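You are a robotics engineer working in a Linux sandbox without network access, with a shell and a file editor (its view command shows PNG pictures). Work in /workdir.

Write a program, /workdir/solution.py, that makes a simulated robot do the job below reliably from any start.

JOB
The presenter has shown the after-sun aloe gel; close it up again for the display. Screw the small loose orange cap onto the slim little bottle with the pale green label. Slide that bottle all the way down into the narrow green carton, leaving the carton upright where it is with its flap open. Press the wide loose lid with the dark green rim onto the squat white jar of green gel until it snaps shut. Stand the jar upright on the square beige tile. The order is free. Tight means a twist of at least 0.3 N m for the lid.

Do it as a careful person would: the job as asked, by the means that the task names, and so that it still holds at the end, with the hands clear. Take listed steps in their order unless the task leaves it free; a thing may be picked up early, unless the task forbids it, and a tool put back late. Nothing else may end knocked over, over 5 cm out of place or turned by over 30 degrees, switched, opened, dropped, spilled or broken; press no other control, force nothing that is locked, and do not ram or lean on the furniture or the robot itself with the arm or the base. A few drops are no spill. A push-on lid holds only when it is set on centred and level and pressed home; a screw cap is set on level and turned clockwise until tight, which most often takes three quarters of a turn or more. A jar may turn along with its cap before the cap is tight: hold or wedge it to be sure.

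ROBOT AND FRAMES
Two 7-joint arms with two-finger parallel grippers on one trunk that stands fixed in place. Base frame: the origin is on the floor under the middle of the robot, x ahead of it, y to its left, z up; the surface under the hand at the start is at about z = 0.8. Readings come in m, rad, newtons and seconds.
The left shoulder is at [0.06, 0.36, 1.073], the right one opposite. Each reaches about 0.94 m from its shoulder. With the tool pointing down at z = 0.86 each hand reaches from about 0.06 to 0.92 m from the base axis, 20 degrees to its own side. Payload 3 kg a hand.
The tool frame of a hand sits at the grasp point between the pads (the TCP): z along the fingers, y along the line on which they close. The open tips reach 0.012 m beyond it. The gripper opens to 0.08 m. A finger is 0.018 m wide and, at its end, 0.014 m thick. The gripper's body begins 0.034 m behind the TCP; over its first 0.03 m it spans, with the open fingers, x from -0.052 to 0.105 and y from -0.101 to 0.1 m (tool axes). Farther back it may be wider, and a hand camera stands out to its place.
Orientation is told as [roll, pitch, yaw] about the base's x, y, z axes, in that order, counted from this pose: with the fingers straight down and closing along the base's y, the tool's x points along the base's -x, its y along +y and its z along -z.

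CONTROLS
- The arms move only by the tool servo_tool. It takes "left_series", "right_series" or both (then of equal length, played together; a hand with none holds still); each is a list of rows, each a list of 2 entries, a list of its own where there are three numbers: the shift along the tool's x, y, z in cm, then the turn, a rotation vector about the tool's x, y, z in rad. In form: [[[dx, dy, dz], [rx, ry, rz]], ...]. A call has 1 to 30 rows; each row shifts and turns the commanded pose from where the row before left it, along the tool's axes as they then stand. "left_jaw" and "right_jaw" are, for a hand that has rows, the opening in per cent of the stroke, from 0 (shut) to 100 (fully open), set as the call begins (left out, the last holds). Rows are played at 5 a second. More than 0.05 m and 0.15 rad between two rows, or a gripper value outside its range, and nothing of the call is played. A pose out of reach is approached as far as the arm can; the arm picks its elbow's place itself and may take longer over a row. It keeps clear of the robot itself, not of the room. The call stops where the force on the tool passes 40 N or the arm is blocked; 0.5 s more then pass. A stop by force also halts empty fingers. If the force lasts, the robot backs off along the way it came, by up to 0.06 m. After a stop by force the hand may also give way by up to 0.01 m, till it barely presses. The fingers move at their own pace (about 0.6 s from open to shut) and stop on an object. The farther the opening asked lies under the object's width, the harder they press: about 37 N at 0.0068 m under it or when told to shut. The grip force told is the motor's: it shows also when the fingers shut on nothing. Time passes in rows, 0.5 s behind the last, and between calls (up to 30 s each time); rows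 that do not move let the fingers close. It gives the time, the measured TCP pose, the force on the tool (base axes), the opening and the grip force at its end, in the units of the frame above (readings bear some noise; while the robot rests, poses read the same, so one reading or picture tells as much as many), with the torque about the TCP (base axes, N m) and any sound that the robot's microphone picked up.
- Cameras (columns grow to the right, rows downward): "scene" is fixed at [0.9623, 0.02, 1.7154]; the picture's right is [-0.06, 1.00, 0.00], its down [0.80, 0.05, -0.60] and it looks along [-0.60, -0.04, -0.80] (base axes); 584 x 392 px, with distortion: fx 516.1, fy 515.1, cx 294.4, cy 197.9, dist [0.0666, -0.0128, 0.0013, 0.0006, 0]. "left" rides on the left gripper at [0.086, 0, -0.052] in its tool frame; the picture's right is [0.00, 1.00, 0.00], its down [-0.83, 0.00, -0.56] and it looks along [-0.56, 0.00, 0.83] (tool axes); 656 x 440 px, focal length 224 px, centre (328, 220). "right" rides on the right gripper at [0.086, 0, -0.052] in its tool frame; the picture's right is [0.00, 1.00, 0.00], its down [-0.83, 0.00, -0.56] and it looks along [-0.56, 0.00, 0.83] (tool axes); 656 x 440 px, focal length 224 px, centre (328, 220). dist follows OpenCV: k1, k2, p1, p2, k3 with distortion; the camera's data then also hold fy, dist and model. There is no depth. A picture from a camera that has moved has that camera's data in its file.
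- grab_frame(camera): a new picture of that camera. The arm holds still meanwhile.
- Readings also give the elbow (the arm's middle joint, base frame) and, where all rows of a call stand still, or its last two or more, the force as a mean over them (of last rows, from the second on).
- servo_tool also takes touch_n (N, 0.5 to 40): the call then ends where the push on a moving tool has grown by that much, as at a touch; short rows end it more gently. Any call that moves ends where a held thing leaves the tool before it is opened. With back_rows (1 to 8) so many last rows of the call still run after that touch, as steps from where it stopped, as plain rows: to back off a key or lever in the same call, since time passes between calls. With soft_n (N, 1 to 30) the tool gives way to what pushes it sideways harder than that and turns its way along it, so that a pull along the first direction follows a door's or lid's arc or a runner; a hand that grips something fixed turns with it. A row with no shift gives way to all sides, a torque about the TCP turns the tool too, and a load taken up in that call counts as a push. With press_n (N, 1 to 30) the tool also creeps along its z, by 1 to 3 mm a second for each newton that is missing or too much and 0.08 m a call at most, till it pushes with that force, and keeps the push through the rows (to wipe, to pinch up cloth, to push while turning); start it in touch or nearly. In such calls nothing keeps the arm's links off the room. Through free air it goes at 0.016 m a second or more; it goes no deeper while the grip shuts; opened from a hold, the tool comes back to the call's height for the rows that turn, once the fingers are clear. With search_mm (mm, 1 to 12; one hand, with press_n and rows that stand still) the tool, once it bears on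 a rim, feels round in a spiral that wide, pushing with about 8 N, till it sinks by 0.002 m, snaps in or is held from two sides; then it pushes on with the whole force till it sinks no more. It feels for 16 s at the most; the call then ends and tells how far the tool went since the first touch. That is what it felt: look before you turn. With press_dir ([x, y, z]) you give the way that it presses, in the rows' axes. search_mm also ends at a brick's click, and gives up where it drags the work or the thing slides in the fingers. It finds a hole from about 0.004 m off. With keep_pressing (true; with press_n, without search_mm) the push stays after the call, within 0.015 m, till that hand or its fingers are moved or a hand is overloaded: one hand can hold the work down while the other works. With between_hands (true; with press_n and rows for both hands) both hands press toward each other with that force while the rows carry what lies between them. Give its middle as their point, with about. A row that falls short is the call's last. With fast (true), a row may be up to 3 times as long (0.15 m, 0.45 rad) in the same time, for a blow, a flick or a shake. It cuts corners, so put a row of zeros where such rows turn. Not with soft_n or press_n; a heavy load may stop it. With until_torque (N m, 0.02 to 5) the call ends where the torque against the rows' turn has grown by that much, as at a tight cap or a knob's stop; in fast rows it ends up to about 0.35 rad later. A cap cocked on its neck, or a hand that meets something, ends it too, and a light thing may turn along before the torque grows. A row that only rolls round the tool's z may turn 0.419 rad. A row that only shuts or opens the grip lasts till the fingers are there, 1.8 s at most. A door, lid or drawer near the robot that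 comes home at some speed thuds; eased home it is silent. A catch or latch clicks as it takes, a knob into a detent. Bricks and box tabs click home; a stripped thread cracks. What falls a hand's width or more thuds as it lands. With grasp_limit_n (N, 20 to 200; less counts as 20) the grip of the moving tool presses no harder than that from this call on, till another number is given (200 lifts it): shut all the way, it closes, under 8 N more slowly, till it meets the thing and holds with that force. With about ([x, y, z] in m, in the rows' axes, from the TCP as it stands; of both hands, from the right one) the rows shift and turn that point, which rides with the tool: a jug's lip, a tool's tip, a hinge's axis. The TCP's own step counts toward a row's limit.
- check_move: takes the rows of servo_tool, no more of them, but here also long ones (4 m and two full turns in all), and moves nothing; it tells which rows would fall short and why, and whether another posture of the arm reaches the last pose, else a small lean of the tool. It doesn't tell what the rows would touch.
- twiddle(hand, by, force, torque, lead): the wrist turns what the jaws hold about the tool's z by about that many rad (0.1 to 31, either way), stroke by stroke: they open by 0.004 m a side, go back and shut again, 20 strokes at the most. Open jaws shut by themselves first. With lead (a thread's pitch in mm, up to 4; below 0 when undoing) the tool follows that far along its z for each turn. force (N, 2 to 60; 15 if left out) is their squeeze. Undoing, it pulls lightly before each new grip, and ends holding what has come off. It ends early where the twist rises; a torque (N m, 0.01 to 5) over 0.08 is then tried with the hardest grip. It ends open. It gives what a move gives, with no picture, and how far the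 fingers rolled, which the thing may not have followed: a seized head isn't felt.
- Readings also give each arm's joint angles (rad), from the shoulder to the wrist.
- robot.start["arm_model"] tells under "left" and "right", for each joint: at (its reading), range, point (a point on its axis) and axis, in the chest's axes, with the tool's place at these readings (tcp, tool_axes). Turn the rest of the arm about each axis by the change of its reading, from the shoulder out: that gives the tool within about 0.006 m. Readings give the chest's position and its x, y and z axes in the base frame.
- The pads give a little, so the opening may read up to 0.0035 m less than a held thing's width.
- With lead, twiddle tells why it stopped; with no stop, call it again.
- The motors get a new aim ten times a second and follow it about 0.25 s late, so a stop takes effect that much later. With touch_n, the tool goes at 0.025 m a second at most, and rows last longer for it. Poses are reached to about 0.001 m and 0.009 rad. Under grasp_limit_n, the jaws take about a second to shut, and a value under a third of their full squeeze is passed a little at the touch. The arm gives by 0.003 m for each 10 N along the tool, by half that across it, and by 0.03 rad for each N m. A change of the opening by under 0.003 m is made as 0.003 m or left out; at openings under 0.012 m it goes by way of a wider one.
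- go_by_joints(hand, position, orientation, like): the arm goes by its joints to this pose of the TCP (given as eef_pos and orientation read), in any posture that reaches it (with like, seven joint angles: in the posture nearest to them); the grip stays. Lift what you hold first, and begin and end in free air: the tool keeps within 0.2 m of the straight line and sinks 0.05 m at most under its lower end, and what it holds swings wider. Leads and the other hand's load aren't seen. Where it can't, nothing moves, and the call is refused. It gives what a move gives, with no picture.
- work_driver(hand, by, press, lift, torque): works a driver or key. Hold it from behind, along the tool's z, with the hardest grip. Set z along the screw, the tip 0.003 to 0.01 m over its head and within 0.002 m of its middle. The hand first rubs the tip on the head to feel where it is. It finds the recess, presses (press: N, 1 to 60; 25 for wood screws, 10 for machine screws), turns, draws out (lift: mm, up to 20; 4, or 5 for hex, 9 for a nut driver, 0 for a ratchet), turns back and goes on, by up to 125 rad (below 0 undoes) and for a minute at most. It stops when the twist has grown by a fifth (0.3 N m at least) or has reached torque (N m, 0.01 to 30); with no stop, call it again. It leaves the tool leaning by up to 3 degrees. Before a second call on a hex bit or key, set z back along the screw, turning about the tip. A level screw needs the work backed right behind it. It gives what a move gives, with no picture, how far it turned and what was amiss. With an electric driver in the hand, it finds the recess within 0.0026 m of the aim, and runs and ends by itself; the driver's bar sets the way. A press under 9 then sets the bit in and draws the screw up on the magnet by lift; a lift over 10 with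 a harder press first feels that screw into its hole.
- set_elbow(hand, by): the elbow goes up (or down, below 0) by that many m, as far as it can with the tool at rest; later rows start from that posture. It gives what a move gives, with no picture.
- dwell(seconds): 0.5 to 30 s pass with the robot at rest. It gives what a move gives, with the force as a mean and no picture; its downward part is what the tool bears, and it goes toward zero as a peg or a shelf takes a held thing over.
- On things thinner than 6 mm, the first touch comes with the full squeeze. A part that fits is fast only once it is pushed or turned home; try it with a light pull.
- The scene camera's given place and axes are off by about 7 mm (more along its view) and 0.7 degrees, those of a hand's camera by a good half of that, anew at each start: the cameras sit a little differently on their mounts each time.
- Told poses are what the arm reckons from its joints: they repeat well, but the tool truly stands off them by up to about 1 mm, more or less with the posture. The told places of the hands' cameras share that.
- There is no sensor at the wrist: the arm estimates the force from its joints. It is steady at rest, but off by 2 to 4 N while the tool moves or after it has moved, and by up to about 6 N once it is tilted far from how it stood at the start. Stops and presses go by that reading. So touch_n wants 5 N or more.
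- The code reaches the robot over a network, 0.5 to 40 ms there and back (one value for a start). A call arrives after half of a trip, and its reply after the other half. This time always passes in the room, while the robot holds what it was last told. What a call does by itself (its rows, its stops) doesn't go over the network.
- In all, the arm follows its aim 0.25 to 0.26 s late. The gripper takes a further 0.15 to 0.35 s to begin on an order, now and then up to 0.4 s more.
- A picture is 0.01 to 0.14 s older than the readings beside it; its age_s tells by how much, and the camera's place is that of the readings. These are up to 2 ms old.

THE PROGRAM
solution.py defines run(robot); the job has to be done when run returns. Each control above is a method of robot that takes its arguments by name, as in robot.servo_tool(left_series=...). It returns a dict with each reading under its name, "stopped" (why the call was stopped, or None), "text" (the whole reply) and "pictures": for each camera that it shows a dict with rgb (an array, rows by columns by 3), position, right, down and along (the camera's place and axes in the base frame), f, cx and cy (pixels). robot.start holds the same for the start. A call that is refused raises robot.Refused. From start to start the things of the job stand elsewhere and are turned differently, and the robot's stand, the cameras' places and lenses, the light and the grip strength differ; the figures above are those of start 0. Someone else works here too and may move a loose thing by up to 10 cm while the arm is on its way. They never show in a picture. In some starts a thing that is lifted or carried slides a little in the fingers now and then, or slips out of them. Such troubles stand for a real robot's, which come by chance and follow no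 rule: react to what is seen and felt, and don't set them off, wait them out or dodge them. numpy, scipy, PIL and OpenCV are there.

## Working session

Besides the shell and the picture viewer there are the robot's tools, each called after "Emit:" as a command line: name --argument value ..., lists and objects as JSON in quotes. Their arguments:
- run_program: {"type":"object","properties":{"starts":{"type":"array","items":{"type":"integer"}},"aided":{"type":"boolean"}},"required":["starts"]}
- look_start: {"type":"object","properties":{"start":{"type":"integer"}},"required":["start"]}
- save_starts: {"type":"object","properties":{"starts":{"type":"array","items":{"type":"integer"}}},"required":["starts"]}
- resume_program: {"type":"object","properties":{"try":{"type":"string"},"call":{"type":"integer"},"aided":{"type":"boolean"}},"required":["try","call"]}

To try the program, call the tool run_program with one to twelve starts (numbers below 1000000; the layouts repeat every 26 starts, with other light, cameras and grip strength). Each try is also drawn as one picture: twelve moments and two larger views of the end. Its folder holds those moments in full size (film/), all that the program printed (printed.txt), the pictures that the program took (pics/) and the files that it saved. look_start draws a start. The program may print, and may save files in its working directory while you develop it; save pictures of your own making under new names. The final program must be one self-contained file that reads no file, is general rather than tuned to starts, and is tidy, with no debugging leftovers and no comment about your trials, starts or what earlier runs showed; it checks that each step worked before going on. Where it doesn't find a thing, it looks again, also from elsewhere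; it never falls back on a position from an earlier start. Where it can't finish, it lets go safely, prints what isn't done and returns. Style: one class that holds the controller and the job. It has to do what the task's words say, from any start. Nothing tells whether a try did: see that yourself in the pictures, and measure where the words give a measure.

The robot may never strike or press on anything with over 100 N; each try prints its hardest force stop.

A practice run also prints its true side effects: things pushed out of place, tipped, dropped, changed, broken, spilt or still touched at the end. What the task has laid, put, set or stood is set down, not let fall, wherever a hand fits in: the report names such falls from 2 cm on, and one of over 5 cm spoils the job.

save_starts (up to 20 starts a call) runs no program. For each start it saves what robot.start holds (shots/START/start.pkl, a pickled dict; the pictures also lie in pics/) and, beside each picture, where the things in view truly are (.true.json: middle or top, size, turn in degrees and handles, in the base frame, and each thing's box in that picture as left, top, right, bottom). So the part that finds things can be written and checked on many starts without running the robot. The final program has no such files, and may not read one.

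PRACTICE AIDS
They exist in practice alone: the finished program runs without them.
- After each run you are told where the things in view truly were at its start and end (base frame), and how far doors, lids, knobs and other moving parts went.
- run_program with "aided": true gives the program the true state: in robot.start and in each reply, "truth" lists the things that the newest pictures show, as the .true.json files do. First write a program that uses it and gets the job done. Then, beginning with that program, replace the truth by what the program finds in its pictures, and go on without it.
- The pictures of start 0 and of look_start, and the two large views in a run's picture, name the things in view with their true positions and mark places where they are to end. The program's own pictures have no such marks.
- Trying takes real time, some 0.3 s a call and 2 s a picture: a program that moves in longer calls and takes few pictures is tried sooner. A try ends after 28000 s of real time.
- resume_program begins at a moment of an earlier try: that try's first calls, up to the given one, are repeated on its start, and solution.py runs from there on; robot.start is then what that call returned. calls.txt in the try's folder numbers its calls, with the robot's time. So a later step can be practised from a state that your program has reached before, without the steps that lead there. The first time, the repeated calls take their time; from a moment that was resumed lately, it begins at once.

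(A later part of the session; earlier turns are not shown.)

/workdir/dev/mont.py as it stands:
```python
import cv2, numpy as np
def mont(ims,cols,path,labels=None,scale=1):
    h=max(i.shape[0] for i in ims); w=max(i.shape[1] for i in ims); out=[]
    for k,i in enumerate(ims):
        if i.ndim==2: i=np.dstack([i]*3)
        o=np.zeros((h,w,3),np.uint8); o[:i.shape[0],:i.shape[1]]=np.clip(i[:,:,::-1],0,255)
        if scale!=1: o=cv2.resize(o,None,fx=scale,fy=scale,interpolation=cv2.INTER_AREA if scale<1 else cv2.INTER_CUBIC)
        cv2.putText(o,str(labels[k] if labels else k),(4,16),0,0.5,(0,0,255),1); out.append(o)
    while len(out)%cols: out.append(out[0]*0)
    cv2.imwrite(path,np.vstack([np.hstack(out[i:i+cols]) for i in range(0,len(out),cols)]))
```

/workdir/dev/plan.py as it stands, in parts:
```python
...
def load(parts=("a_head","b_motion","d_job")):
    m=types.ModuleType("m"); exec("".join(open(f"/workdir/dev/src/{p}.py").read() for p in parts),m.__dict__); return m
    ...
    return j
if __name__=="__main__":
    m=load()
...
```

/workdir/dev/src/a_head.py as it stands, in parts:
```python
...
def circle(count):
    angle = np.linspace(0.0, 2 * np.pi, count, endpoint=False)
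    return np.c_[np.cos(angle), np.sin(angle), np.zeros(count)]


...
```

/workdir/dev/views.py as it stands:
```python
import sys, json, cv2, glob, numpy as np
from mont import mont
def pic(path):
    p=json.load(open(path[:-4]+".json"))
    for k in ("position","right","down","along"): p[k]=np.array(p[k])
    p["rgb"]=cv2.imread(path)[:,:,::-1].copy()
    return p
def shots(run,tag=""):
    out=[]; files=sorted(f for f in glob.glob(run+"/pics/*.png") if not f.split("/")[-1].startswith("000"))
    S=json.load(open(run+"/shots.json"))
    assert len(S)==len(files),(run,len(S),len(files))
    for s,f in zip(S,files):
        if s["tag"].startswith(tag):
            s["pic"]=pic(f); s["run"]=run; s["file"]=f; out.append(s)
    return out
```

View /workdir/dev/v/a.png

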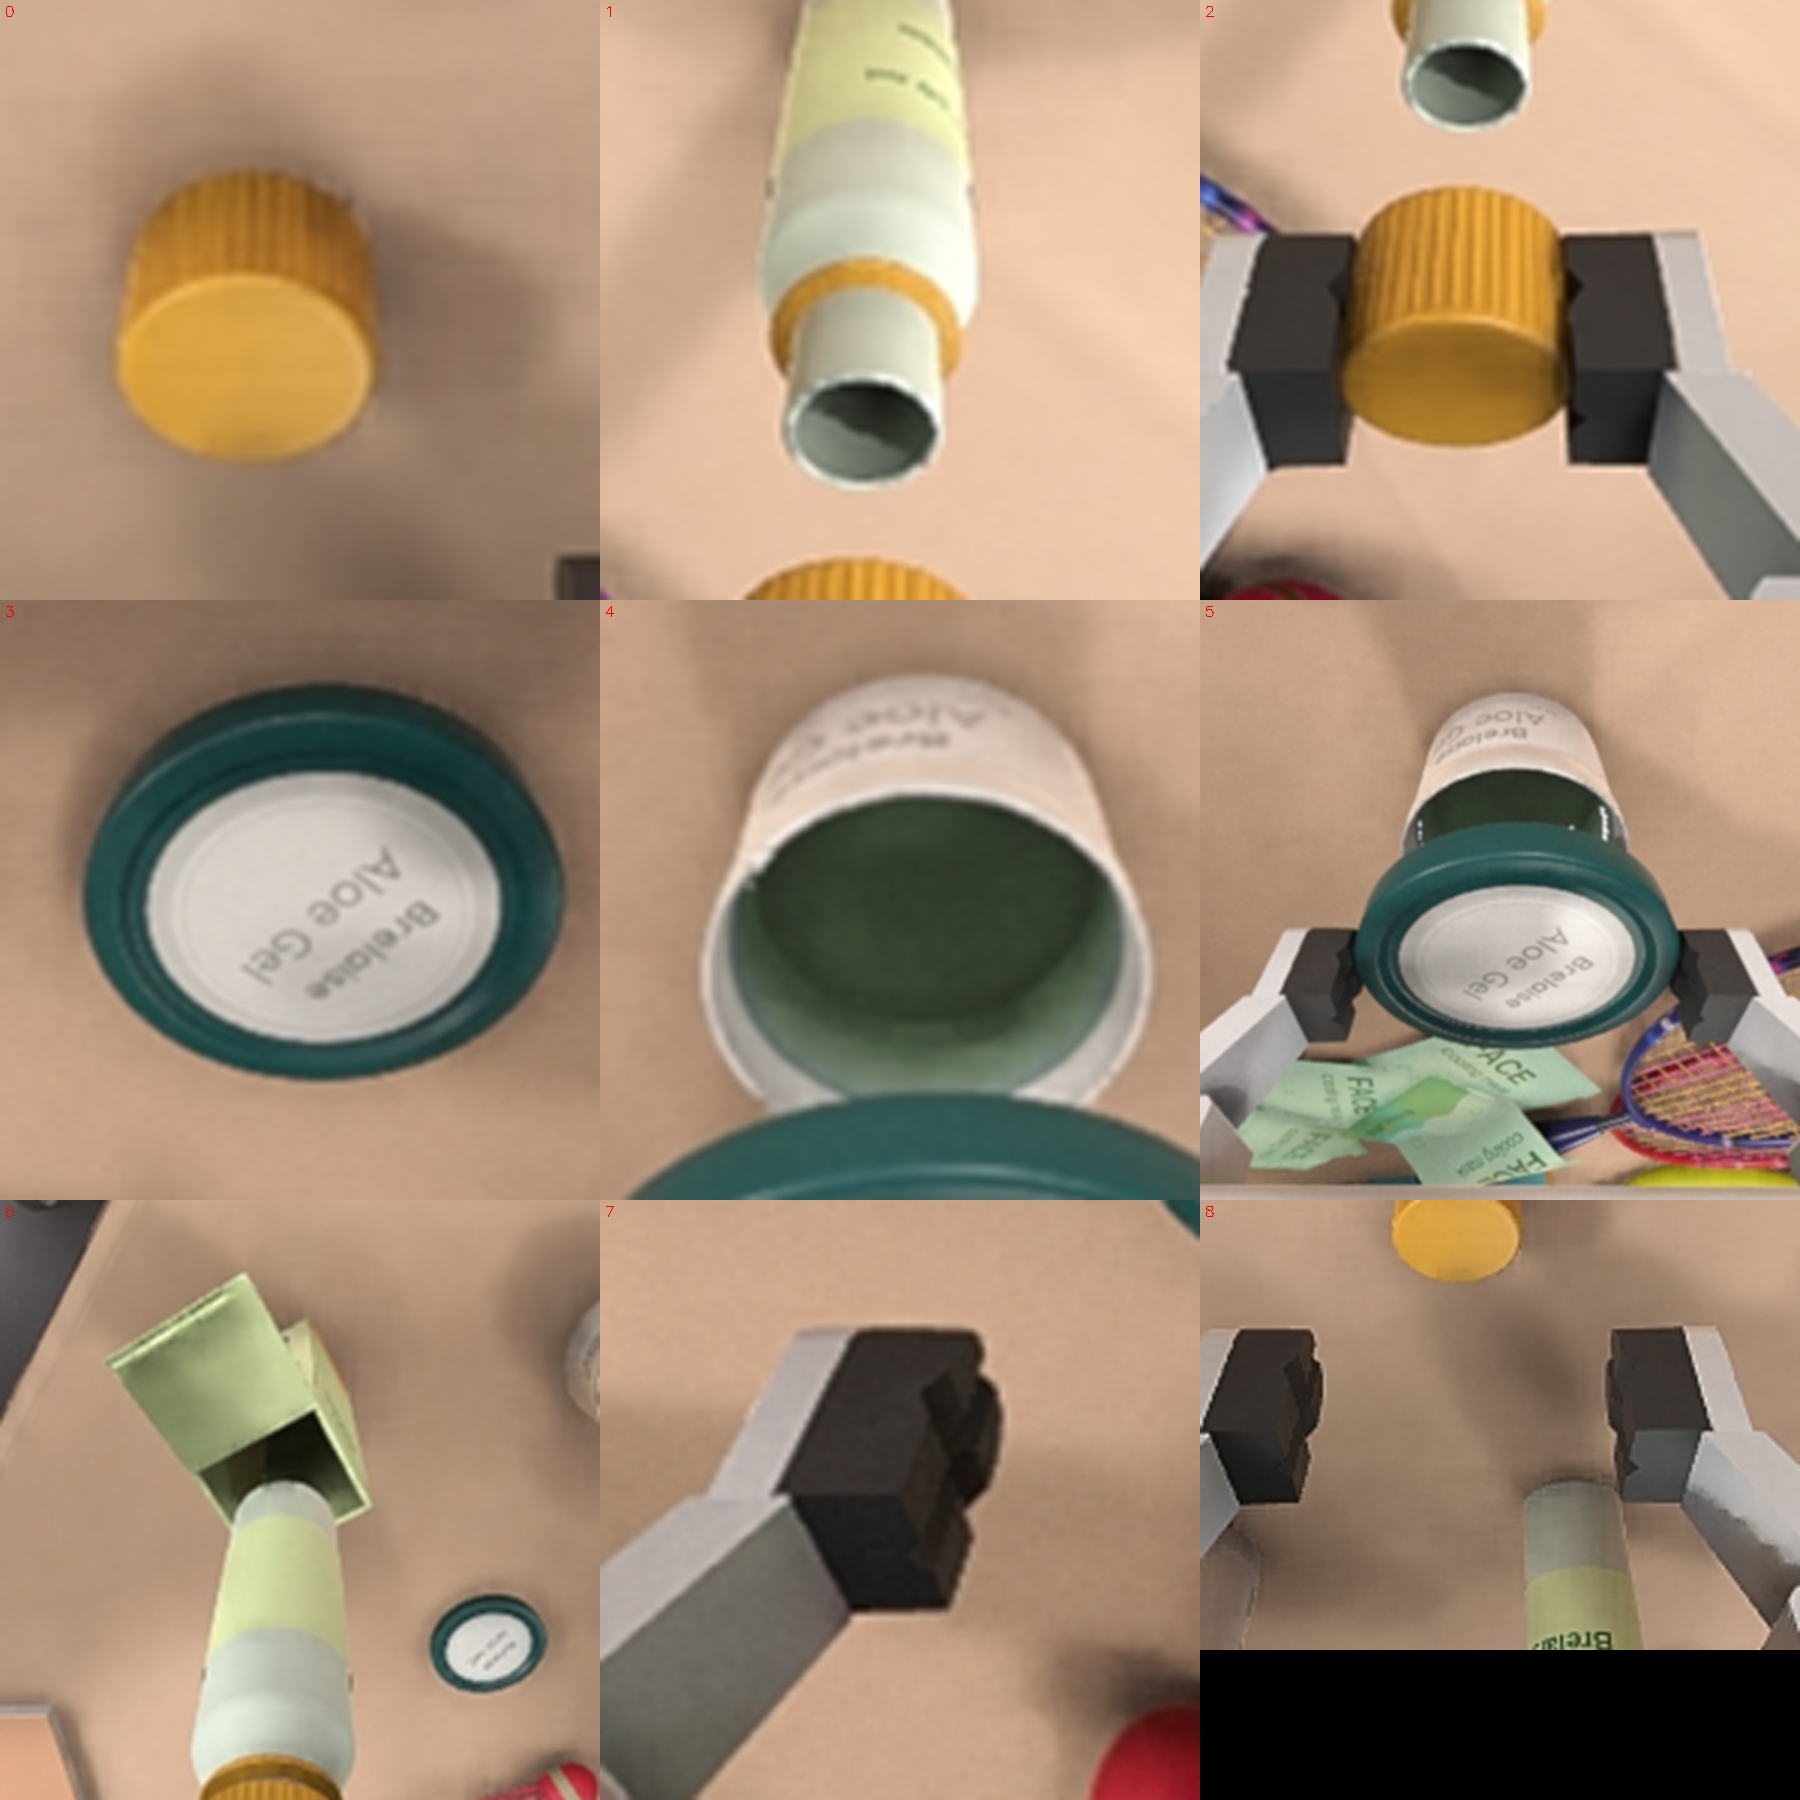

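```bash
cd /workdir/dev; cat > geo.py <<'E'
import glob, pickle, numpy as np, cv2
from scipy.spatial.transform import Rotation as R
from scipy.optimize import least_squares
from scipy.ndimage import map_coordinates
from views import *
DOWN=np.diag([-1.,1,-1])
def axes(p): return R.from_euler("xyz",p[3:]).as_matrix()@DOWN
CH={"orange":(1,0,-1),"green":(-1,2,-1),"dark":(-.5,-.3,-.2),"white":(.5,.3,.2)}
def circ(r,z,n=36):
    a=np.linspace(0,2*np.pi,n,endpoint=False); return np.c_[r*np.cos(a),r*np.sin(a),np.full(n,z)]
def box(x0,x1,y0,y1,z0,z1): return np.array([[x,y,z] for x in(x0,x1) for y in(y0,y1) for z in(z0,z1)])
G0=dict(px1=.009,px0=-.009,py1=.0105,py0=0.,pz0=-.008,pz1=.012,cr=.012,cz0=0.,cz1=.0155,mr=.0078,mz=.122,kr=.0115,kz0=.104,kz1=.107,br=.015,bz0=.02,bz1=.08,lr=.036,lz0=0.,lz1=.008,wr=.026,wz=.009,jr=.0305,jz=.049,ox=.0195,oy=.0225,oz=.136)
def parts(n,g,gap=.08):
    if n=="pads": return [("dark",box(g["px0"],g["px1"],s*(gap/2+g["py0"]),s*(gap/2+g["py1"]),g["pz0"],g["pz1"])) for s in(-1,1)]
    if n=="cap": return [("orange",np.vstack([circ(g["cr"],g["cz0"]),circ(g["cr"],g["cz1"])]))]
    if n=="bottle": return [("dark",circ(g["mr"],g["mz"])),("orange",np.vstack([circ(g["kr"],g["kz0"]),circ(g["kr"],g["kz1"])])),("green",np.vstack([circ(g["br"],g["bz0"]),circ(g["br"],g["bz1"])]))]
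    if n=="lid": return [("dark",np.vstack([circ(g["lr"],g["lz0"]),circ(g["lr"],g["lz1"])])),("white",circ(g["wr"],g["wz"]))]
    if n=="jar": return [("dark",circ(g["jr"],g["jz"]))]
    if n=="carton": return [("dark",box(-g["ox"],g["ox"],-g["oy"],g["oy"],g["oz"],g["oz"]))]
H=dict(cap=.016,bottle=.122,lid=.0095,jar=.049,carton=.136)
M0=np.array([[0,-.8269,-.5623],[1,0,0],[0,-.5623,.8269]]);C0=np.array([.0864,0,-.0521])
def camera(s,m,mode):
    if mode=="tool": P=np.array(s["pose"]);A=axes(P);pos=P[:3]+A@C0;ax=A@M0
    else: p=s["pic"];pos=p["position"];ax=np.c_[p["right"],p["down"],p["along"]]
    return pos+ax@M0.T@m[:3],ax@R.from_rotvec(m[3:]).as_matrix()
def toolcam(m): return C0+m[:3],M0@R.from_rotvec(m[3:]).as_matrix()
def proj(cam,X):
    l=(X-cam[0])@cam[1]; return 224.5*l[...,:2]/np.maximum(l[...,2:],1e-3)+[327.5,219.5]
def world(s,n,X):
    if n=="pads": return X
    t=s["truth"][n]; yaw=np.radians(t["yaw"]+90)
    return R.from_euler("z",yaw).apply(X)+[t["centre"][0],t["centre"][1],.8]
def contour(px):
    h=cv2.convexHull(px.astype(np.float32),returnPoints=False,clockwise=False)[:,0]; out=[]
    for a,b in zip(h,np.roll(h,-1)):
        d=px[b]-px[a];L=np.linalg.norm(d)
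        if L<.3: continue
        k=max(1,int(L/3))
        for t in (np.arange(k)+.5)/k: out.append((a,b,t,d[1]/L,-d[0]/L))
    o=np.array(out); return o[:,0].astype(int),o[:,1].astype(int),o[:,2:3],o[:,3:]
def edges(s,col,p,nrm,rad):
    ch=s["sm"]@np.array(CH[col],np.float32); st=np.arange(-rad-1,rad+1.1,.5)
    q=p[:,None]+st[None,:,None]*nrm[:,None]
    pr=map_coordinates(ch,[q[...,1],q[...,0]],order=1,mode="nearest")
    g=pr[:,:-2]-pr[:,2:]; st=st[1:-1]
    k=np.clip(np.argmax(g*np.exp(-.5*(st/rad)**2),1),2,len(st)-3); i=np.arange(len(p))[:,None]
    w=np.maximum(g[i,k[:,None]+np.arange(-2,3)],0)**2+1e-6
    return (w*st[k[:,None]+np.arange(-2,3)]).sum(1)/w.sum(1),g[i[:,0],k]
def measure(s,n,g,m,mode,rad):
    cam=toolcam(m) if n=="pads" else camera(s,m,mode); out=[]
    for j,(col,X) in enumerate(parts(n,g,s["opening"])):
        W=world(s,n,X);a,b,t,nrm=contour(proj(cam,W));p=proj(cam,W[a]*(1-t)+W[b]*t)
        off,st=edges(s,col,p,nrm,rad)
        ok=(st>8)&(p[:,0]>5)&(p[:,0]<650)&(p[:,1]>5)&(p[:,1]<(435 if n=="pads" else 262))
        if ok.sum()>3: out.append((s,n,j,a[ok],b[ok],t[ok],nrm[ok],((p*nrm).sum(1)+off)[ok],np.minimum(st[ok]/20,1)))
    return out
def resid(e,g,m,mode):
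    s,n,j,a,b,t,nrm,tg,w=e; cam=toolcam(m) if n=="pads" else camera(s,m,mode)
    W=world(s,n,parts(n,g,s["opening"])[j][1]); return ((proj(cam,W[a]*(1-t)+W[b]*t)*nrm).sum(1)-tg)*w
def coarse(S,g):
    best=None; X=[];N=[]
    for col,P in parts("pads",g):
        a,b,t,nrm=contour(proj(toolcam(np.zeros(6)),P)); X.append(P[a]*(1-t)+P[b]*t);N.append(nrm)
    X=np.vstack(X);N=np.vstack(N); T=np.mgrid[-12:12.1,-12:12.1,-12:12.1].reshape(3,-1).T/1000
    p=proj(toolcam(np.zeros(6)),X[None]-T[:,None]); sc=0
    for s in S:
        ch=np.log(s["sm"].mean(2)+20); f=lambda q: map_coordinates(ch,[q[...,1],q[...,0]],order=0,mode="nearest")
        sc=sc+np.clip(f(p+2*N)-f(p-2*N),0,.6).mean(1)
    return np.r_[T[np.argmax(sc)],0,0,0]
def sets():
    out=[]
    for r in sorted(glob.glob("/workdir/runs/009*")+glob.glob("/workdir/runs/010*")):
        S=shots(r)
        for cam in("left","right"):
            L=[s for s in S if s["cam"]==cam and (s["tag"]=="survey" or s["tag"].startswith("pin"))]
            for s in L: s["sm"]=cv2.GaussianBlur(s["pic"]["rgb"],(0,0),.6); s["pic"].pop("rgb")
            out.append((r,cam,L))
    return out
def items(L):
    o=[]
    for s in L:
        if s["tag"]=="survey": o+=[(s,"pads")]+[(s,n) for n in("lid","cap","jar","bottle") if n in s["truth"]]
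        elif s["tag"][4:] in H: o.append((s,s["tag"][4:]))
    return o
if __name__=="__main__":
    import sys
    D=sets(); g=dict(G0); Ms=[coarse([s for s in L if s["tag"]=="survey"],g) for _,_,L in D]
    mode="tool"
    for it in range(7):
        rad=(5,4,3,3,2.5,2.5,2.5)[it]; E=[]
        for k,(r,cam,L) in enumerate(D):
            es=[e for s,n in items(L) for e in measure(s,n,g,Ms[k],mode,rad)]; E.append(es)
        # joint gauss-newton with schur-free dense solve
        keys=list(g); nG=len(keys); N=nG+6*len(D); A=np.zeros((N,N)); B=np.zeros(N)
        for k,es in enumerate(E):
            f=lambda gg,m: np.concatenate([resid(e,gg,m,mode) for e in es])
            sc=np.concatenate([np.full(len(e[3]),min(1,np.sqrt(12/len(e[3])))) for e in es])
            r0=f(g,Ms[k]); w=sc/np.sqrt(1+(r0/1.0)**2)
            J=np.zeros((len(r0),nG+6))
            for i,key in enumerate(keys): J[:,i]=(f({**g,key:g[key]+1e-5},Ms[k])-r0)/1e-5
            for i in range(6): J[:,nG+i]=(f(g,Ms[k]+1e-5*np.eye(6)[i])-r0)/1e-5
            idx=np.r_[np.arange(nG),nG+6*k+np.arange(6)]; Jw=J*w[:,None]
            A[np.ix_(idx,idx)]+=Jw.T@Jw; B[idx]-=Jw.T@(r0*w)
        pr=np.r_[[.00001 if k in("cz0","lz0","mz","jz","oz","px1") else .001 for k in keys],np.tile([.003]*3+[.007]*3,len(D))]
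        x=np.r_[[g[k]-G0[k] for k in keys],np.concatenate(Ms)]
        d=np.linalg.solve(A+np.diag(pr**-2),B-x/pr**2)
        for i,key in enumerate(keys): g[key]+=d[i]
        Ms=[m+d[nG+6*k:nG+6*k+6] for k,m in enumerate(Ms)]
        print(it,{k:round(v*1000,2) for k,v in g.items()} if it in(3,6) else "")
    print("mount mean",(np.mean(Ms,0)*1000).round(2),"sd",(np.std(Ms,0)*1000).round(2))
    for mode in("tool","cam"):
        res={}
        for k,es in enumerate(E):
            m=least_squares(lambda m:np.r_[np.concatenate([resid(e,g,m,mode) for e in es]),m/np.r_[[.003]*3,[.007]*3]],Ms[k],loss="soft_l1",x_scale=.001).x
            for e in es: res.setdefault((e[0]["tag"][:3],e[1],e[2]),[]).append(np.median(np.abs(resid(e,g,m,mode))))
        print(mode,{k:round(np.mean(v),2) for k,v in sorted(res.items())})
    pickle.dump((g,{(r,cam):m for (r,cam,L),m in zip(D,Ms)}),open("cal.pkl","wb"))
E
time python3 geo.py | sed 's/np.float64//g'
```

```text
0 
1 
2 
3 {'px1': (9.0), 'px0': (-5.87), 'py1': (9.22), 'py0': (-1.03), 'pz0': (-9.74), 'pz1': (9.74), 'cr': (11.54), 'cz0': (0.0), 'cz1': (15.27), 'mr': (7.56), 'mz': (122.0), 'kr': (11.87), 'kz0': (104.78), 'kz1': (106.63), 'br': (15.25), 'bz0': (24.13), 'bz1': (82.82), 'lr': (34.7), 'lz0': (0.0), 'lz1': (8.24), 'wr': (25.94), 'wz': (7.82), 'jr': (30.24), 'jz': (49.0), 'ox': (17.78), 'oy': (20.84), 'oz': (136.0)}
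4 
5 
6 {'px1': (9.0), 'px0': (-5.39), 'py1': (9.23), 'py0': (-1.19), 'pz0': (-9.27), 'pz1': (9.61), 'cr': (11.53), 'cz0': (0.0), 'cz1': (15.3), 'mr': (7.57), 'mz': (122.0), 'kr': (11.89), 'kz0': (104.8), 'kz1': (106.54), 'br': (15.24), 'bz0': (24.08), 'bz1': (82.63), 'lr': (34.69), 'lz0': (0.0), 'lz1': (8.25), 'wr': (25.94), 'wz': (7.8), 'jr': (30.32), 'jz': (49.0), 'ox': (17.76), 'oy': (20.82), 'oz': (136.0)}
mount mean [ 0.11  0.26 -1.   -1.49 -1.65  0.57] sd [3.53 2.75 3.46 4.31 4.74 3.8 ]
tool {('pin', 'bottle', 0): (0.45), ('pin', 'bottle', 1): (0.35), ('pin', 'bottle', 2): (0.19), ('pin', 'cap', 0): (0.43), ('pin', 'carton', 0): (0.27), ('pin', 'jar', 0): (0.83), ('pin', 'lid', 0): (0.48), ('pin', 'lid', 1): (0.59), ('sur', 'bottle', 0): (0.3), ('sur', 'bottle', 1): (0.19), ('sur', 'bottle', 2): (0.12), ('sur', 'cap', 0): (0.14), ('sur', 'jar', 0): (0.41), ('sur', 'lid', 0): (0.16), ('sur', 'lid', 1): (0.16), ('sur', 'pads', 0): (0.35), ('sur', 'pads', 1): (0.35)}
cam {('pin', 'bottle', 0): (0.79), ('pin', 'bottle', 1): (0.71), ('pin', 'bottle', 2): (0.37), ('pin', 'cap', 0): (0.78), ('pin', 'carton', 0): (0.44), ('pin', 'jar', 0): (1.18), ('pin', 'lid', 0): (1.08), ('pin', 'lid', 1): (1.24), ('sur', 'bottle', 0): (0.31), ('sur', 'bottle', 1): (0.22), ('sur', 'bottle', 2): (0.15), ('sur', 'cap', 0): (0.19), ('sur', 'jar', 0): (0.43), ('sur', 'lid', 0): (0.18), ('sur', 'lid', 1): (0.2), ('sur', 'pads', 0): (0.44), ('sur', 'pads', 1): (0.45)}
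real	0m50.382s
user	1m8.051s
sys	0m1.576s
```

```bash
cd /workdir/dev; cat > geo2.py <<'E'
from geo import *
g,Ms=pickle.load(open("cal.pkl","rb")); D=sets(); ims=[]
def draw(s,n,m,z=4,w=110):
    cam=toolcam(m) if n=="pads" else camera(s,m,"tool")
    P=[proj(cam,world(s,n,X)) for c,X in parts(n,g,s["opening"])]
    c=P[0].mean(0).astype(int)-w//2
    im=cv2.resize(cv2.getRectSubPix(s["sm"],(w,w),tuple(c+(w-1)/2)),None,fx=z,fy=z,interpolation=cv2.INTER_CUBIC)
    for p in P: cv2.polylines(im,[(cv2.convexHull(((p-c+.5)*z-.5).astype(np.float32))*8).astype(np.int32)],True,(255,0,0),1,cv2.LINE_AA,3)
    return im
for r,cam,L in D[8:14]:
    m=Ms[r,cam]; ims.append(draw(L[0],"pads",m))
for n,z,w in(("jar",4,110),("lid",3,146)):
    ims+=[draw(s,n,Ms[r,cam],z,w) for r,cam,L in D[8:] for s in L if s["tag"]=="pin "+n][:3]
mont(ims,4,"v/a.png")
err={}
for r,cam,L in D:
    S=[s for s in L if s["tag"]=="survey"]; m=coarse(S,g)
    for rad in(4,2.5):
        es=[e for s in S for e in measure(s,"pads",g,m,"tool",rad)]
        m=least_squares(lambda m:np.r_[np.concatenate([resid(e,g,m,"tool") for e in es]),m/np.r_[[.003]*3,[.004]*3]*2],m,loss="cauchy",x_scale=.001).x
    for s,n in items(L):
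        if n=="pads": continue
        s0=s["truth"][n]["centre"][:]; x=np.array(s0[:2])
        for rad in(4,2.5):
            s["truth"][n]["centre"][:2]=x; es=measure(s,n,g,m,"tool",rad)
            if not es: break
            def f(x): s["truth"][n]["centre"][:2]=x; return np.concatenate([resid(e,g,m,"tool") for e in es])
            x=least_squares(f,x,loss="cauchy",x_scale=.001).x
        s["truth"][n]["centre"]=s0
        err.setdefault((s["tag"][:3],n),[]).append((axes(np.array(s["pose"])*[1,1,1,0,0,1]).T@np.r_[x-s0[:2],0])[:2]*1000)
for k,v in sorted(err.items()): v=np.array(v); print(k,len(v),"mean",v.mean(0).round(2),"sd",v.std(0).round(2),"max",np.abs(v).max(0).round(1))
E
python3 geo2.py
```

```text
('pin', 'bottle') 58 mean [ 0.05 -0.03] sd [0.55 0.34] max [1.5 0.9]
('pin', 'cap') 20 mean [-0.01 -0.06] sd [0.49 0.41] max [1.3 1.1]
('pin', 'carton') 16 mean [ 0.05 -0.07] sd [0.86 0.65] max [1.7 1.8]
('pin', 'jar') 24 mean [0.64 0.14] sd [0.66 0.71] max [2.  2.8]
('pin', 'lid') 14 mean [-0.03  0.12] sd [0.67 0.51] max [1.5 1. ]
('sur', 'bottle') 72 mean [0.56 0.57] sd [1.31 2.09] max [4.6 9.7]
('sur', 'cap') 72 mean [0.69 0.46] sd [1.68 2.23] max [ 5.5 10.5]
('sur', 'jar') 72 mean [0.65 0.55] sd [1.58 1.91] max [5.1 5.7]
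('sur', 'lid') 72 mean [0.39 0.56] sd [1.54 2.02] max [4.4 8.4]
```

View /workdir/dev/v/a.png

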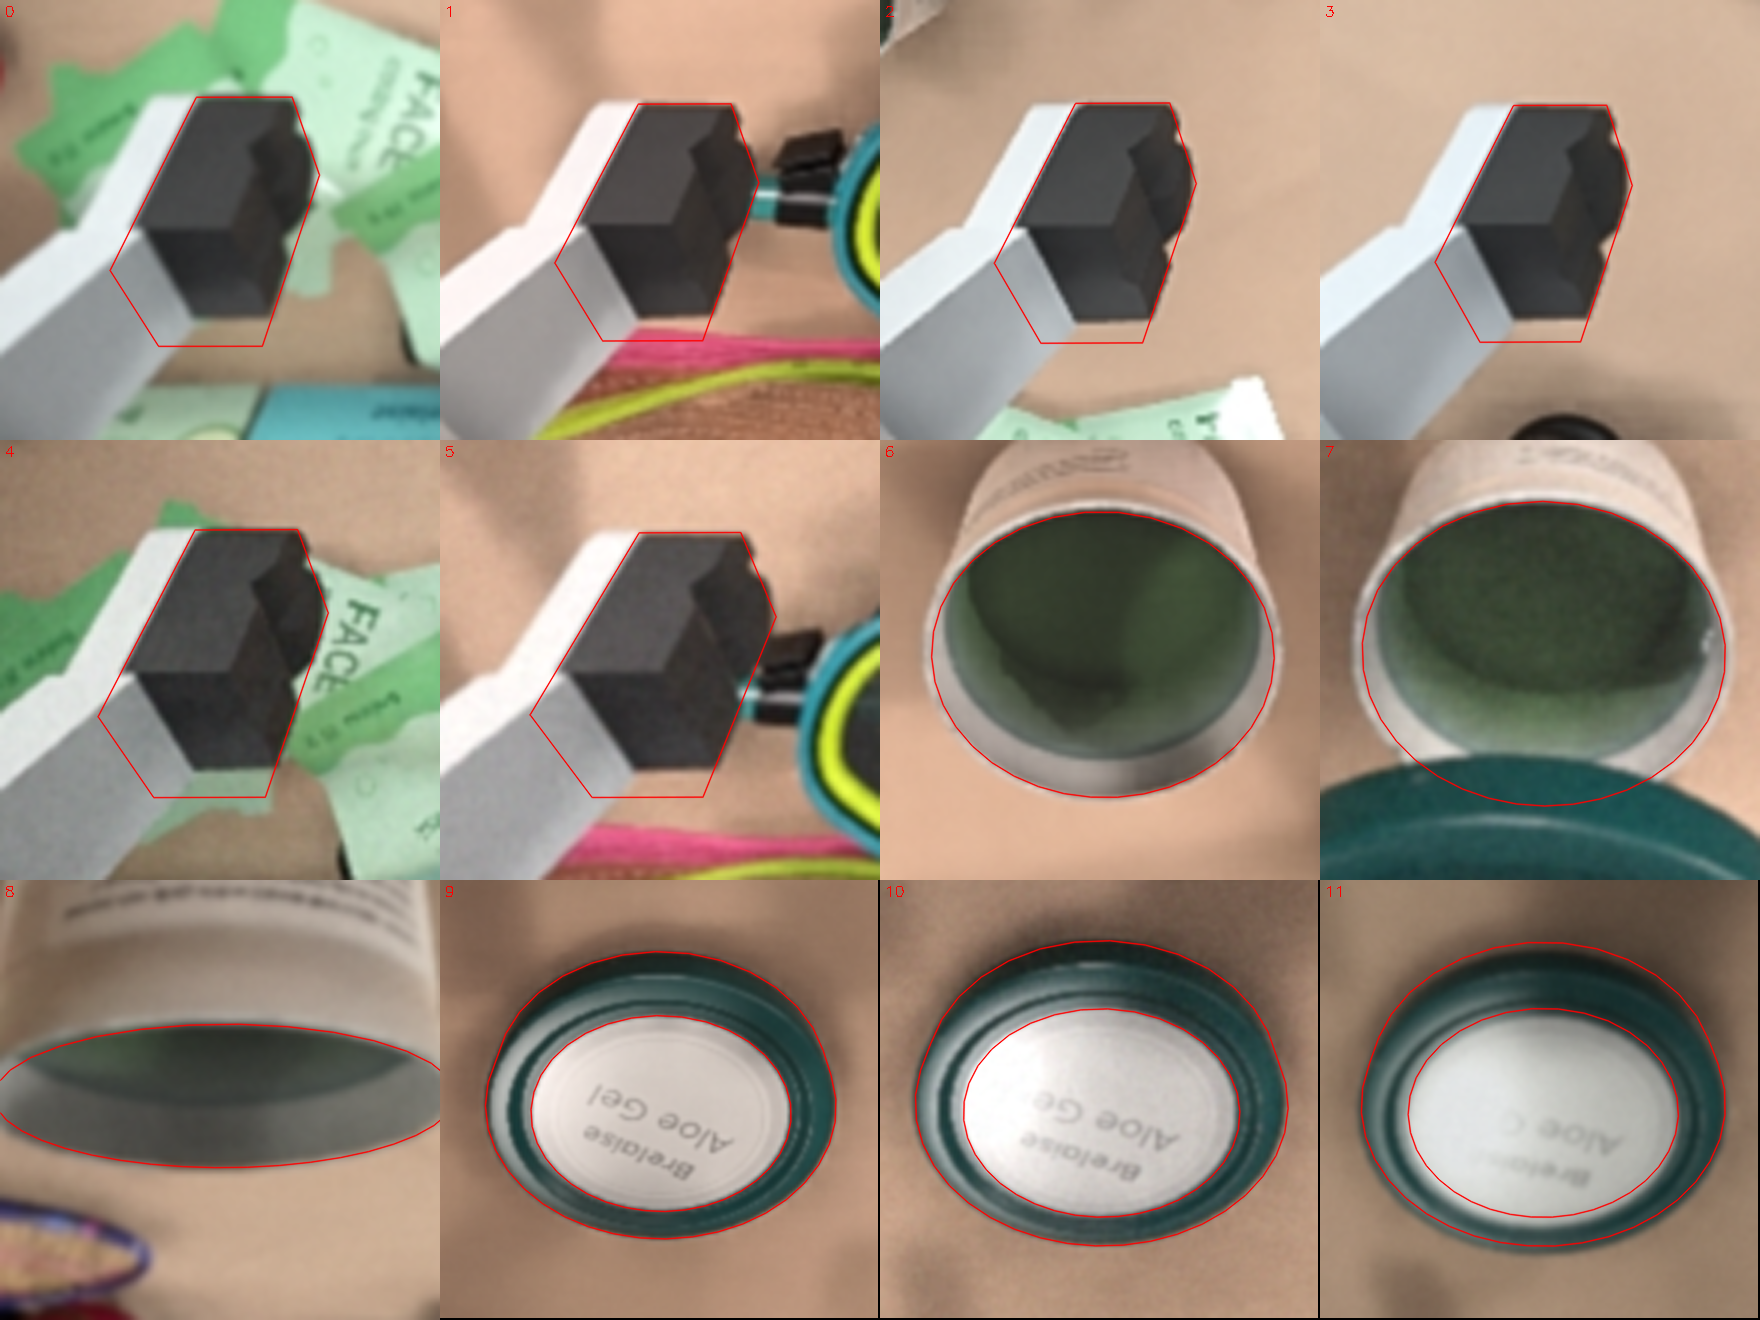

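```bash
cd /workdir/dev; python3 - <<'E'
s=open('geo.py').read()
s=s.replace("px0=-.009,py1=.0105,py0=0.,pz0=-.008,pz1=.012,cr=.012","px0=-.009,py1=.0095,py0=0.,pz0=-.0045,pz1=.0105,cr=.0116").replace("bz0=.02,bz1=.08,lr=.036","bz0=.024,bz1=.082,lr=.035").replace("ox=.0195,oy=.0225","ox=.018,oy=.021")
s=s.replace("        if ok.sum()>3:","""        if n=="jar":
            c=W.mean(0); r=(W[a]-c)[:,:2]; v=(cam[0]-c)[:2]; ok&=(r@v)/np.linalg.norm(r,axis=1)/np.linalg.norm(v)>.3
        if n=="pads": ok&=(nrm[:,0]*(2*j-1)>-.3)
        if ok.sum()>3:""")
s=s.replace('"px1") else','"px1","py0") else')
open('geo.py','w').write(s)
E
python3 geo.py | sed 's/np.float64//g' | tail -4 | head -3; python3 geo2.py
```

```text
6 {'px1': (9.0), 'px0': (-10.19), 'py1': (9.2), 'py0': (0.0), 'pz0': (-4.62), 'pz1': (9.5), 'cr': (11.52), 'cz0': (0.0), 'cz1': (15.33), 'mr': (7.56), 'mz': (122.0), 'kr': (11.88), 'kz0': (104.79), 'kz1': (106.59), 'br': (15.28), 'bz0': (24.51), 'bz1': (85.23), 'lr': (34.7), 'lz0': (0.0), 'lz1': (8.1), 'wr': (25.93), 'wz': (7.72), 'jr': (30.45), 'jz': (49.0), 'ox': (17.74), 'oy': (20.8), 'oz': (136.0)}
mount mean [ 0.09  0.23 -0.82 -1.48 -1.38  0.56] sd [3.58 2.81 3.52 4.26 4.54 3.76]
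tool {('pin', 'bottle', 0): (0.46), ('pin', 'bottle', 1): (0.35), ('pin', 'bottle', 2): (0.19), ('pin', 'cap', 0): (0.41), ('pin', 'carton', 0): (0.26), ('pin', 'jar', 0): (0.71), ('pin', 'lid', 0): (0.47), ('pin', 'lid', 1): (0.65), ('sur', 'bottle', 0): (0.3), ('sur', 'bottle', 1): (0.17), ('sur', 'bottle', 2): (0.12), ('sur', 'cap', 0): (0.13), ('sur', 'jar', 0): (0.28), ('sur', 'lid', 0): (0.15), ('sur', 'lid', 1): (0.16), ('sur', 'pads', 0): (0.23), ('sur', 'pads', 1): (0.22)}
('pin', 'bottle') 58 mean [-0.04 -0.02] sd [0.54 0.3 ] max [1.4 0.8]
('pin', 'cap') 20 mean [-0.1  -0.06] sd [0.48 0.36] max [1.3 0.9]
('pin', 'carton') 16 mean [-0.03 -0.08] sd [0.82 0.45] max [1.7 1.3]
('pin', 'jar') 24 mean [0.42 0.09] sd [0.66 0.66] max [1.7 2.3]
('pin', 'lid') 14 mean [-0.13  0.1 ] sd [0.67 0.46] max [1.7 0.8]
('sur', 'bottle') 72 mean [0.46 0.3 ] sd [1.34 1.45] max [4.3 7. ]
('sur', 'cap') 72 mean [0.54 0.34] sd [1.71 1.78] max [5.2 9.2]
('sur', 'jar') 72 mean [0.17 0.38] sd [1.5  1.44] max [3.6 4.4]
('sur', 'lid') 72 mean [0.3  0.32] sd [1.47 1.49] max [4.1 4.4]
```

View /workdir/dev/v/a.png

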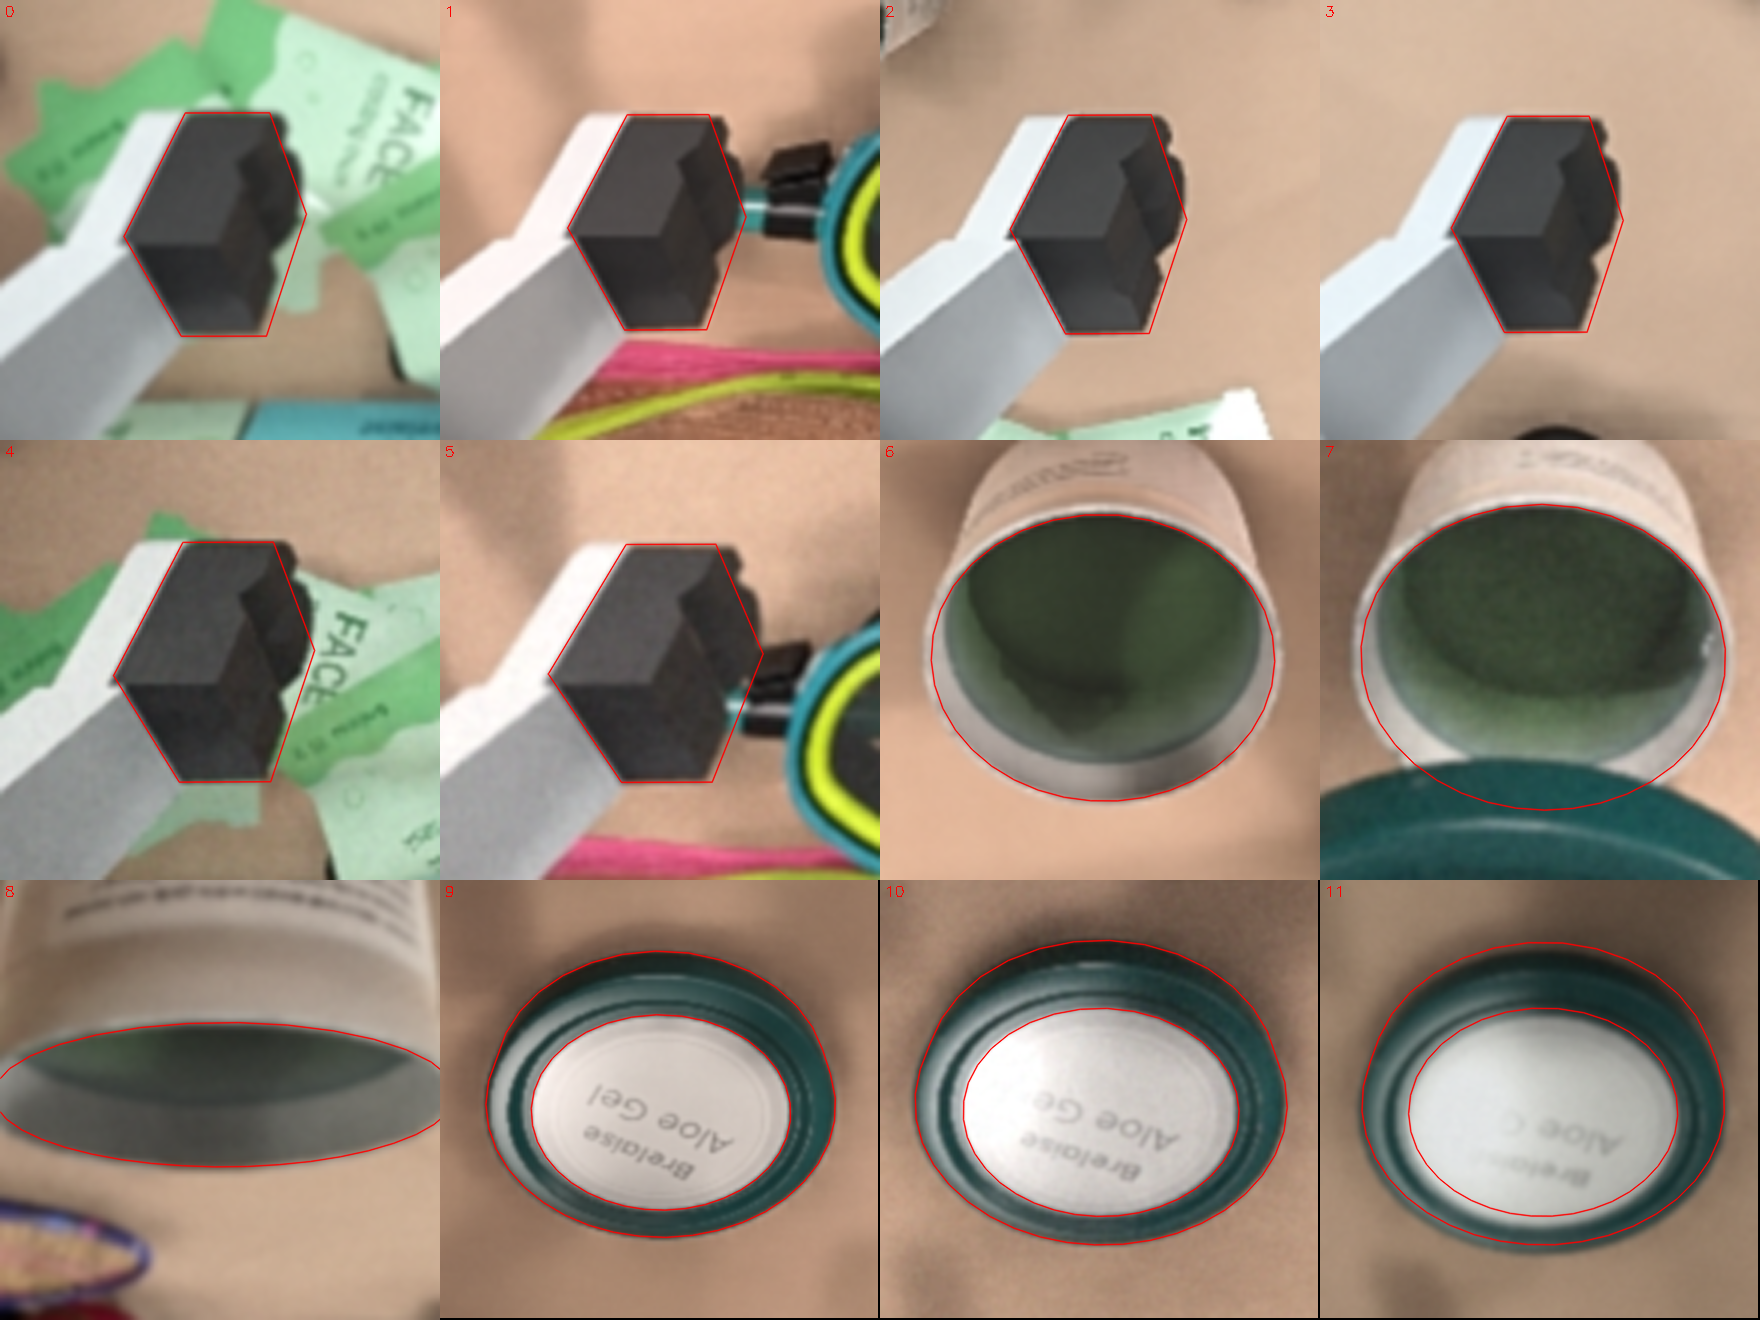

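```bash
cd /workdir/dev; cat > col.py <<'E'
from geo import *
g,Ms=pickle.load(open("cal.pkl","rb"))
def feats(rgb):
    l=np.log(cv2.GaussianBlur(rgb,(0,0),.8).astype(np.float32)+12)
    f=np.dstack([l[...,0]-l[...,1],l[...,2]-l[...,1],l[...,1]])
    s=f[:280:4,::4].reshape(-1,3); ok=(s[:,0]>.05)&(s[:,0]<.35)&(s[:,1]<0)&(s[:,1]>-.35)&(s[:,2]>4.4)
    ref=np.median(s[ok],0); return f-ref,ref,ok.mean()
def side(r,z0,z1): P=np.vstack([circ(r,z,16) for z in np.linspace(z0,z1,3)]); return P,P*[1,1,0]/r
def top(r0,r1,z): P=np.vstack([circ(r,z,8) for r in np.linspace(r0,r1,2)]); return P,np.tile([0,0,1.],(len(P),1))
def quad(x0,x1,y0,y1,z): P=np.array([[x,y,z] for x in np.linspace(x0,x1,4) for y in np.linspace(y0,y1,4)]); return P,np.tile([0,0,1.],(len(P),1))
def walls(z0,z1):
    P=np.array([[s*.02,t*.016,z] for s in(-1,1) for t in(-1,0,1) for z in np.linspace(z0,z1,3)]+[[t*.014,s*.023,z] for s in(-1,1) for t in(-1,0,1) for z in np.linspace(z0,z1,3)])
    return P,np.array([[s,0,0] for s in(-1,1) for k in range(9)]+[[0,s,0] for s in(-1,1) for k in range(9)],float)
PARTS={("cap","side"):side(.012,.004,.012),("cap","top"):top(.002,.007,.016),("bottle","foot"):side(.015,.006,.018),("bottle","label"):side(.015,.03,.075),("bottle","neck"):side(.015,.087,.095),("bottle","mouth"):top(.001,.003,.122),
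("lid","ring"):top(.0305,.0315,.009),("lid","disc"):top(.005,.02,.008),("jar","wall"):side(.031,.012,.04),("jar","gel"):top(.004,.012,.04),
("carton","wall"):walls(.03,.125),("carton","base"):walls(.003,.008),("carton","flap"):quad(.026,.05,-.016,.016,.14),("carton","hole"):quad(-.012,.012,-.015,.015,.136),
("tile","face"):quad(-.035,.035,-.035,.035,.012),("tile","sx+"):quad(.046,.056,-.05,.05,.012),("tile","sx-"):quad(-.056,-.046,-.05,.05,.012),("tile","sy+"):quad(-.04,.04,.046,.056,.012),("tile","sy-"):quad(-.04,.04,-.056,-.046,.012),("tile","around"):(circ(.1,0,24),np.tile([0,0,1.],(24,1)))}
out={};refs=[]
for r in sorted(glob.glob("/workdir/runs/009*")+glob.glob("/workdir/runs/010*")):
    for s in shots(r):
        if not(s["tag"]=="survey" or s["tag"].startswith("pin")): continue
        F,ref,fr=feats(s["pic"]["rgb"]); refs.append(np.r_[ref,fr]); cam=camera(s,Ms[r,s["cam"]],"tool")
        for (n,k),(P,N) in PARTS.items():
            if n not in s["truth"] or (s["tag"]!="survey" and s["tag"]!="pin "+n): continue
            W=world(s,n,P); Nw=world(s,n,P+N)-W; v=cam[0]-W; v/=np.linalg.norm(v,axis=1)[:,None]; p=proj(cam,W)
            ok=((Nw*v).sum(1)>.3)&(p[:,0]>2)&(p[:,0]<653)&(p[:,1]>2)&(p[:,1]<270); p=np.round(p[ok]).astype(int)
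            if ok.sum()>2: out.setdefault((n,k),[]).append(F[p[:,1],p[:,0]])
print(np.percentile(refs,[0,5,50,95,100],axis=0).round(2))
for k,v in out.items():
    a=np.vstack(v); m=np.array([np.median(x,0) for x in v]); print(k,len(a),*[n+str(np.percentile(a[:,i],[10,50,90]).round(2))+str(np.percentile(m[:,i],[3,97]).round(2)) for i,n in enumerate("uvL")])
im=np.full((800,1600,3),255,np.uint8)
for j,(k,v) in enumerate(out.items()):
    if k[1] in("sx+","sx-","sy-","sy+") and np.median(np.vstack(v)[:,1])<0: continue
    c=tuple(int(x) for x in cv2.cvtColor(np.uint8([[[j*47%180,255,230-90*(j%2)]]]),cv2.COLOR_HSV2BGR)[0,0])
    for x in v:
        u,w,L=np.median(x,0); cv2.circle(im,(int(520+u*600),int(200-w*600)),2,c,-1); cv2.circle(im,(int(1320+u*600),int(150-L*350)),2,c,-1)
    cv2.putText(im," ".join(k),(5,420+j*18),0,.55,c,2)
cv2.imwrite("v/a.png",im)
E
python3 col.py
```

```text
[[ 0.09 -0.21  4.76  0.33]
 [ 0.12 -0.18  4.95  0.49]
 [ 0.18 -0.15  5.16  0.78]
 [ 0.22 -0.11  5.33  0.96]
 [ 0.25 -0.1   5.41  0.99]]
('cap', 'top') 1220 u[0.03 0.08 0.11][-0.02  0.12] v[-0.75 -0.59 -0.42][-0.79 -0.26] L[-0.01  0.07  0.13][-0.04  0.17]
('bottle', 'mouth') 1828 u[-0.25 -0.23 -0.21][-0.26 -0.2 ] v[-0.    0.04  0.06][-0.01  0.06] L[-1.26 -0.88 -0.46][-1.34 -0.4 ]
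('lid', 'ring') 1242 u[-0.68 -0.49 -0.29][-0.65 -0.35] v[0.09 0.12 0.15][0.1  0.15] L[-0.91 -0.77 -0.48][-0.94 -0.33]
('lid', 'disc') 1296 u[-0.17 -0.16 -0.15][-0.18 -0.15] v[0.12 0.12 0.14][0.12 0.14] L[0.03 0.13 0.4 ][-0.    0.46]
('jar', 'wall') 771 u[-0.11 -0.07 -0.04][-0.15 -0.05] v[-0.01  0.06  0.09][-0.11  0.08] L[-0.3  -0.07  0.17][-0.32  0.29]
('jar', 'gel') 1437 u[-0.36 -0.32 -0.28][-0.62 -0.25] v[-0.11 -0.06  0.02][-0.11  0.11] L[-1.07 -0.94 -0.69][-1.08 -0.56]
('carton', 'wall') 490 u[-0.21 -0.16 -0.13][-0.21 -0.13] v[-0.2  -0.16 -0.11][-0.2  -0.11] L[-0.17 -0.01  0.19][-0.18  0.26]
('carton', 'base') 465 u[-0.12  0.14  0.2 ][-0.14  0.22] v[-0.76 -0.54 -0.13][-0.76 -0.1 ] L[-0.65 -0.46 -0.13][-0.68 -0.07]
('tile', 'sx-') 1194 u[-0.17 -0.15 -0.14][-0.22 -0.14] v[0.11 0.13 0.14][-0.12  0.14] L[-0.1   0.15  0.3 ][-0.1  0.3]
('tile', 'sy-') 1191 u[0.03 0.08 0.09][-0.23  0.09] v[-0.06 -0.04 -0.01][-0.14  0.02] L[-0.25 -0.08  0.02][-0.29  0.05]
('tile', 'around') 1701 u[-0.02  0.    0.01][-0.01  0.01] v[-0.02 -0.    0.01][-0.02  0.01] L[-0.26 -0.04  0.09][-0.19  0.07]
('cap', 'side') 937 u[0.13 0.18 0.23][-0.07  0.22] v[-0.77 -0.66 -0.35][-0.74 -0.11] L[-0.56 -0.4  -0.2 ][-0.55 -0.16]
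('bottle', 'foot') 962 u[-0.14 -0.1  -0.07][-0.14 -0.06] v[-0.03  0.    0.04][-0.03  0.04] L[-0.35 -0.17  0.04][-0.39  0.11]
('bottle', 'label') 1166 u[-0.17 -0.14 -0.11][-0.18 -0.11] v[-0.18 -0.12 -0.02][-0.17 -0.09] L[-0.1   0.05  0.23][-0.13  0.28]
('bottle', 'neck') 1343 u[-0.18 -0.16 -0.13][-0.19 -0.14] v[0.01 0.04 0.07][0.01 0.08] L[-0.1   0.05  0.24][-0.12  0.28]
('carton', 'flap') 1159 u[-0.22 -0.21 -0.19][-0.22 -0.18] v[-0.13 -0.11 -0.08][-0.14 -0.07] L[-0.01  0.23  0.33][-0.04  0.36]
('carton', 'hole') 1183 u[-0.27 -0.24 -0.17][-0.26 -0.18] v[-0.35 -0.23 -0.11][-0.3 -0.1] L[-1.57 -0.84 -0.08][-1.27  0.06]
('tile', 'face') 1176 u[0.   0.08 0.09][-0.03  0.1 ] v[-0.06 -0.05 -0.02][-0.07  0.04] L[-0.3  -0.08  0.04][-0.36  0.06]
('tile', 'sx+') 1136 u[0.06 0.08 0.09][0.01 0.1 ] v[-0.06 -0.04 -0.03][-0.06  0.02] L[-0.3  -0.1   0.03][-0.34  0.06]
('tile', 'sy+') 1154 u[-0.08  0.07  0.1 ][-0.25  0.1 ] v[-0.06 -0.04  0.  ][-0.07  0.09] L[-0.38 -0.09  0.05][-0.5  0.1]
```

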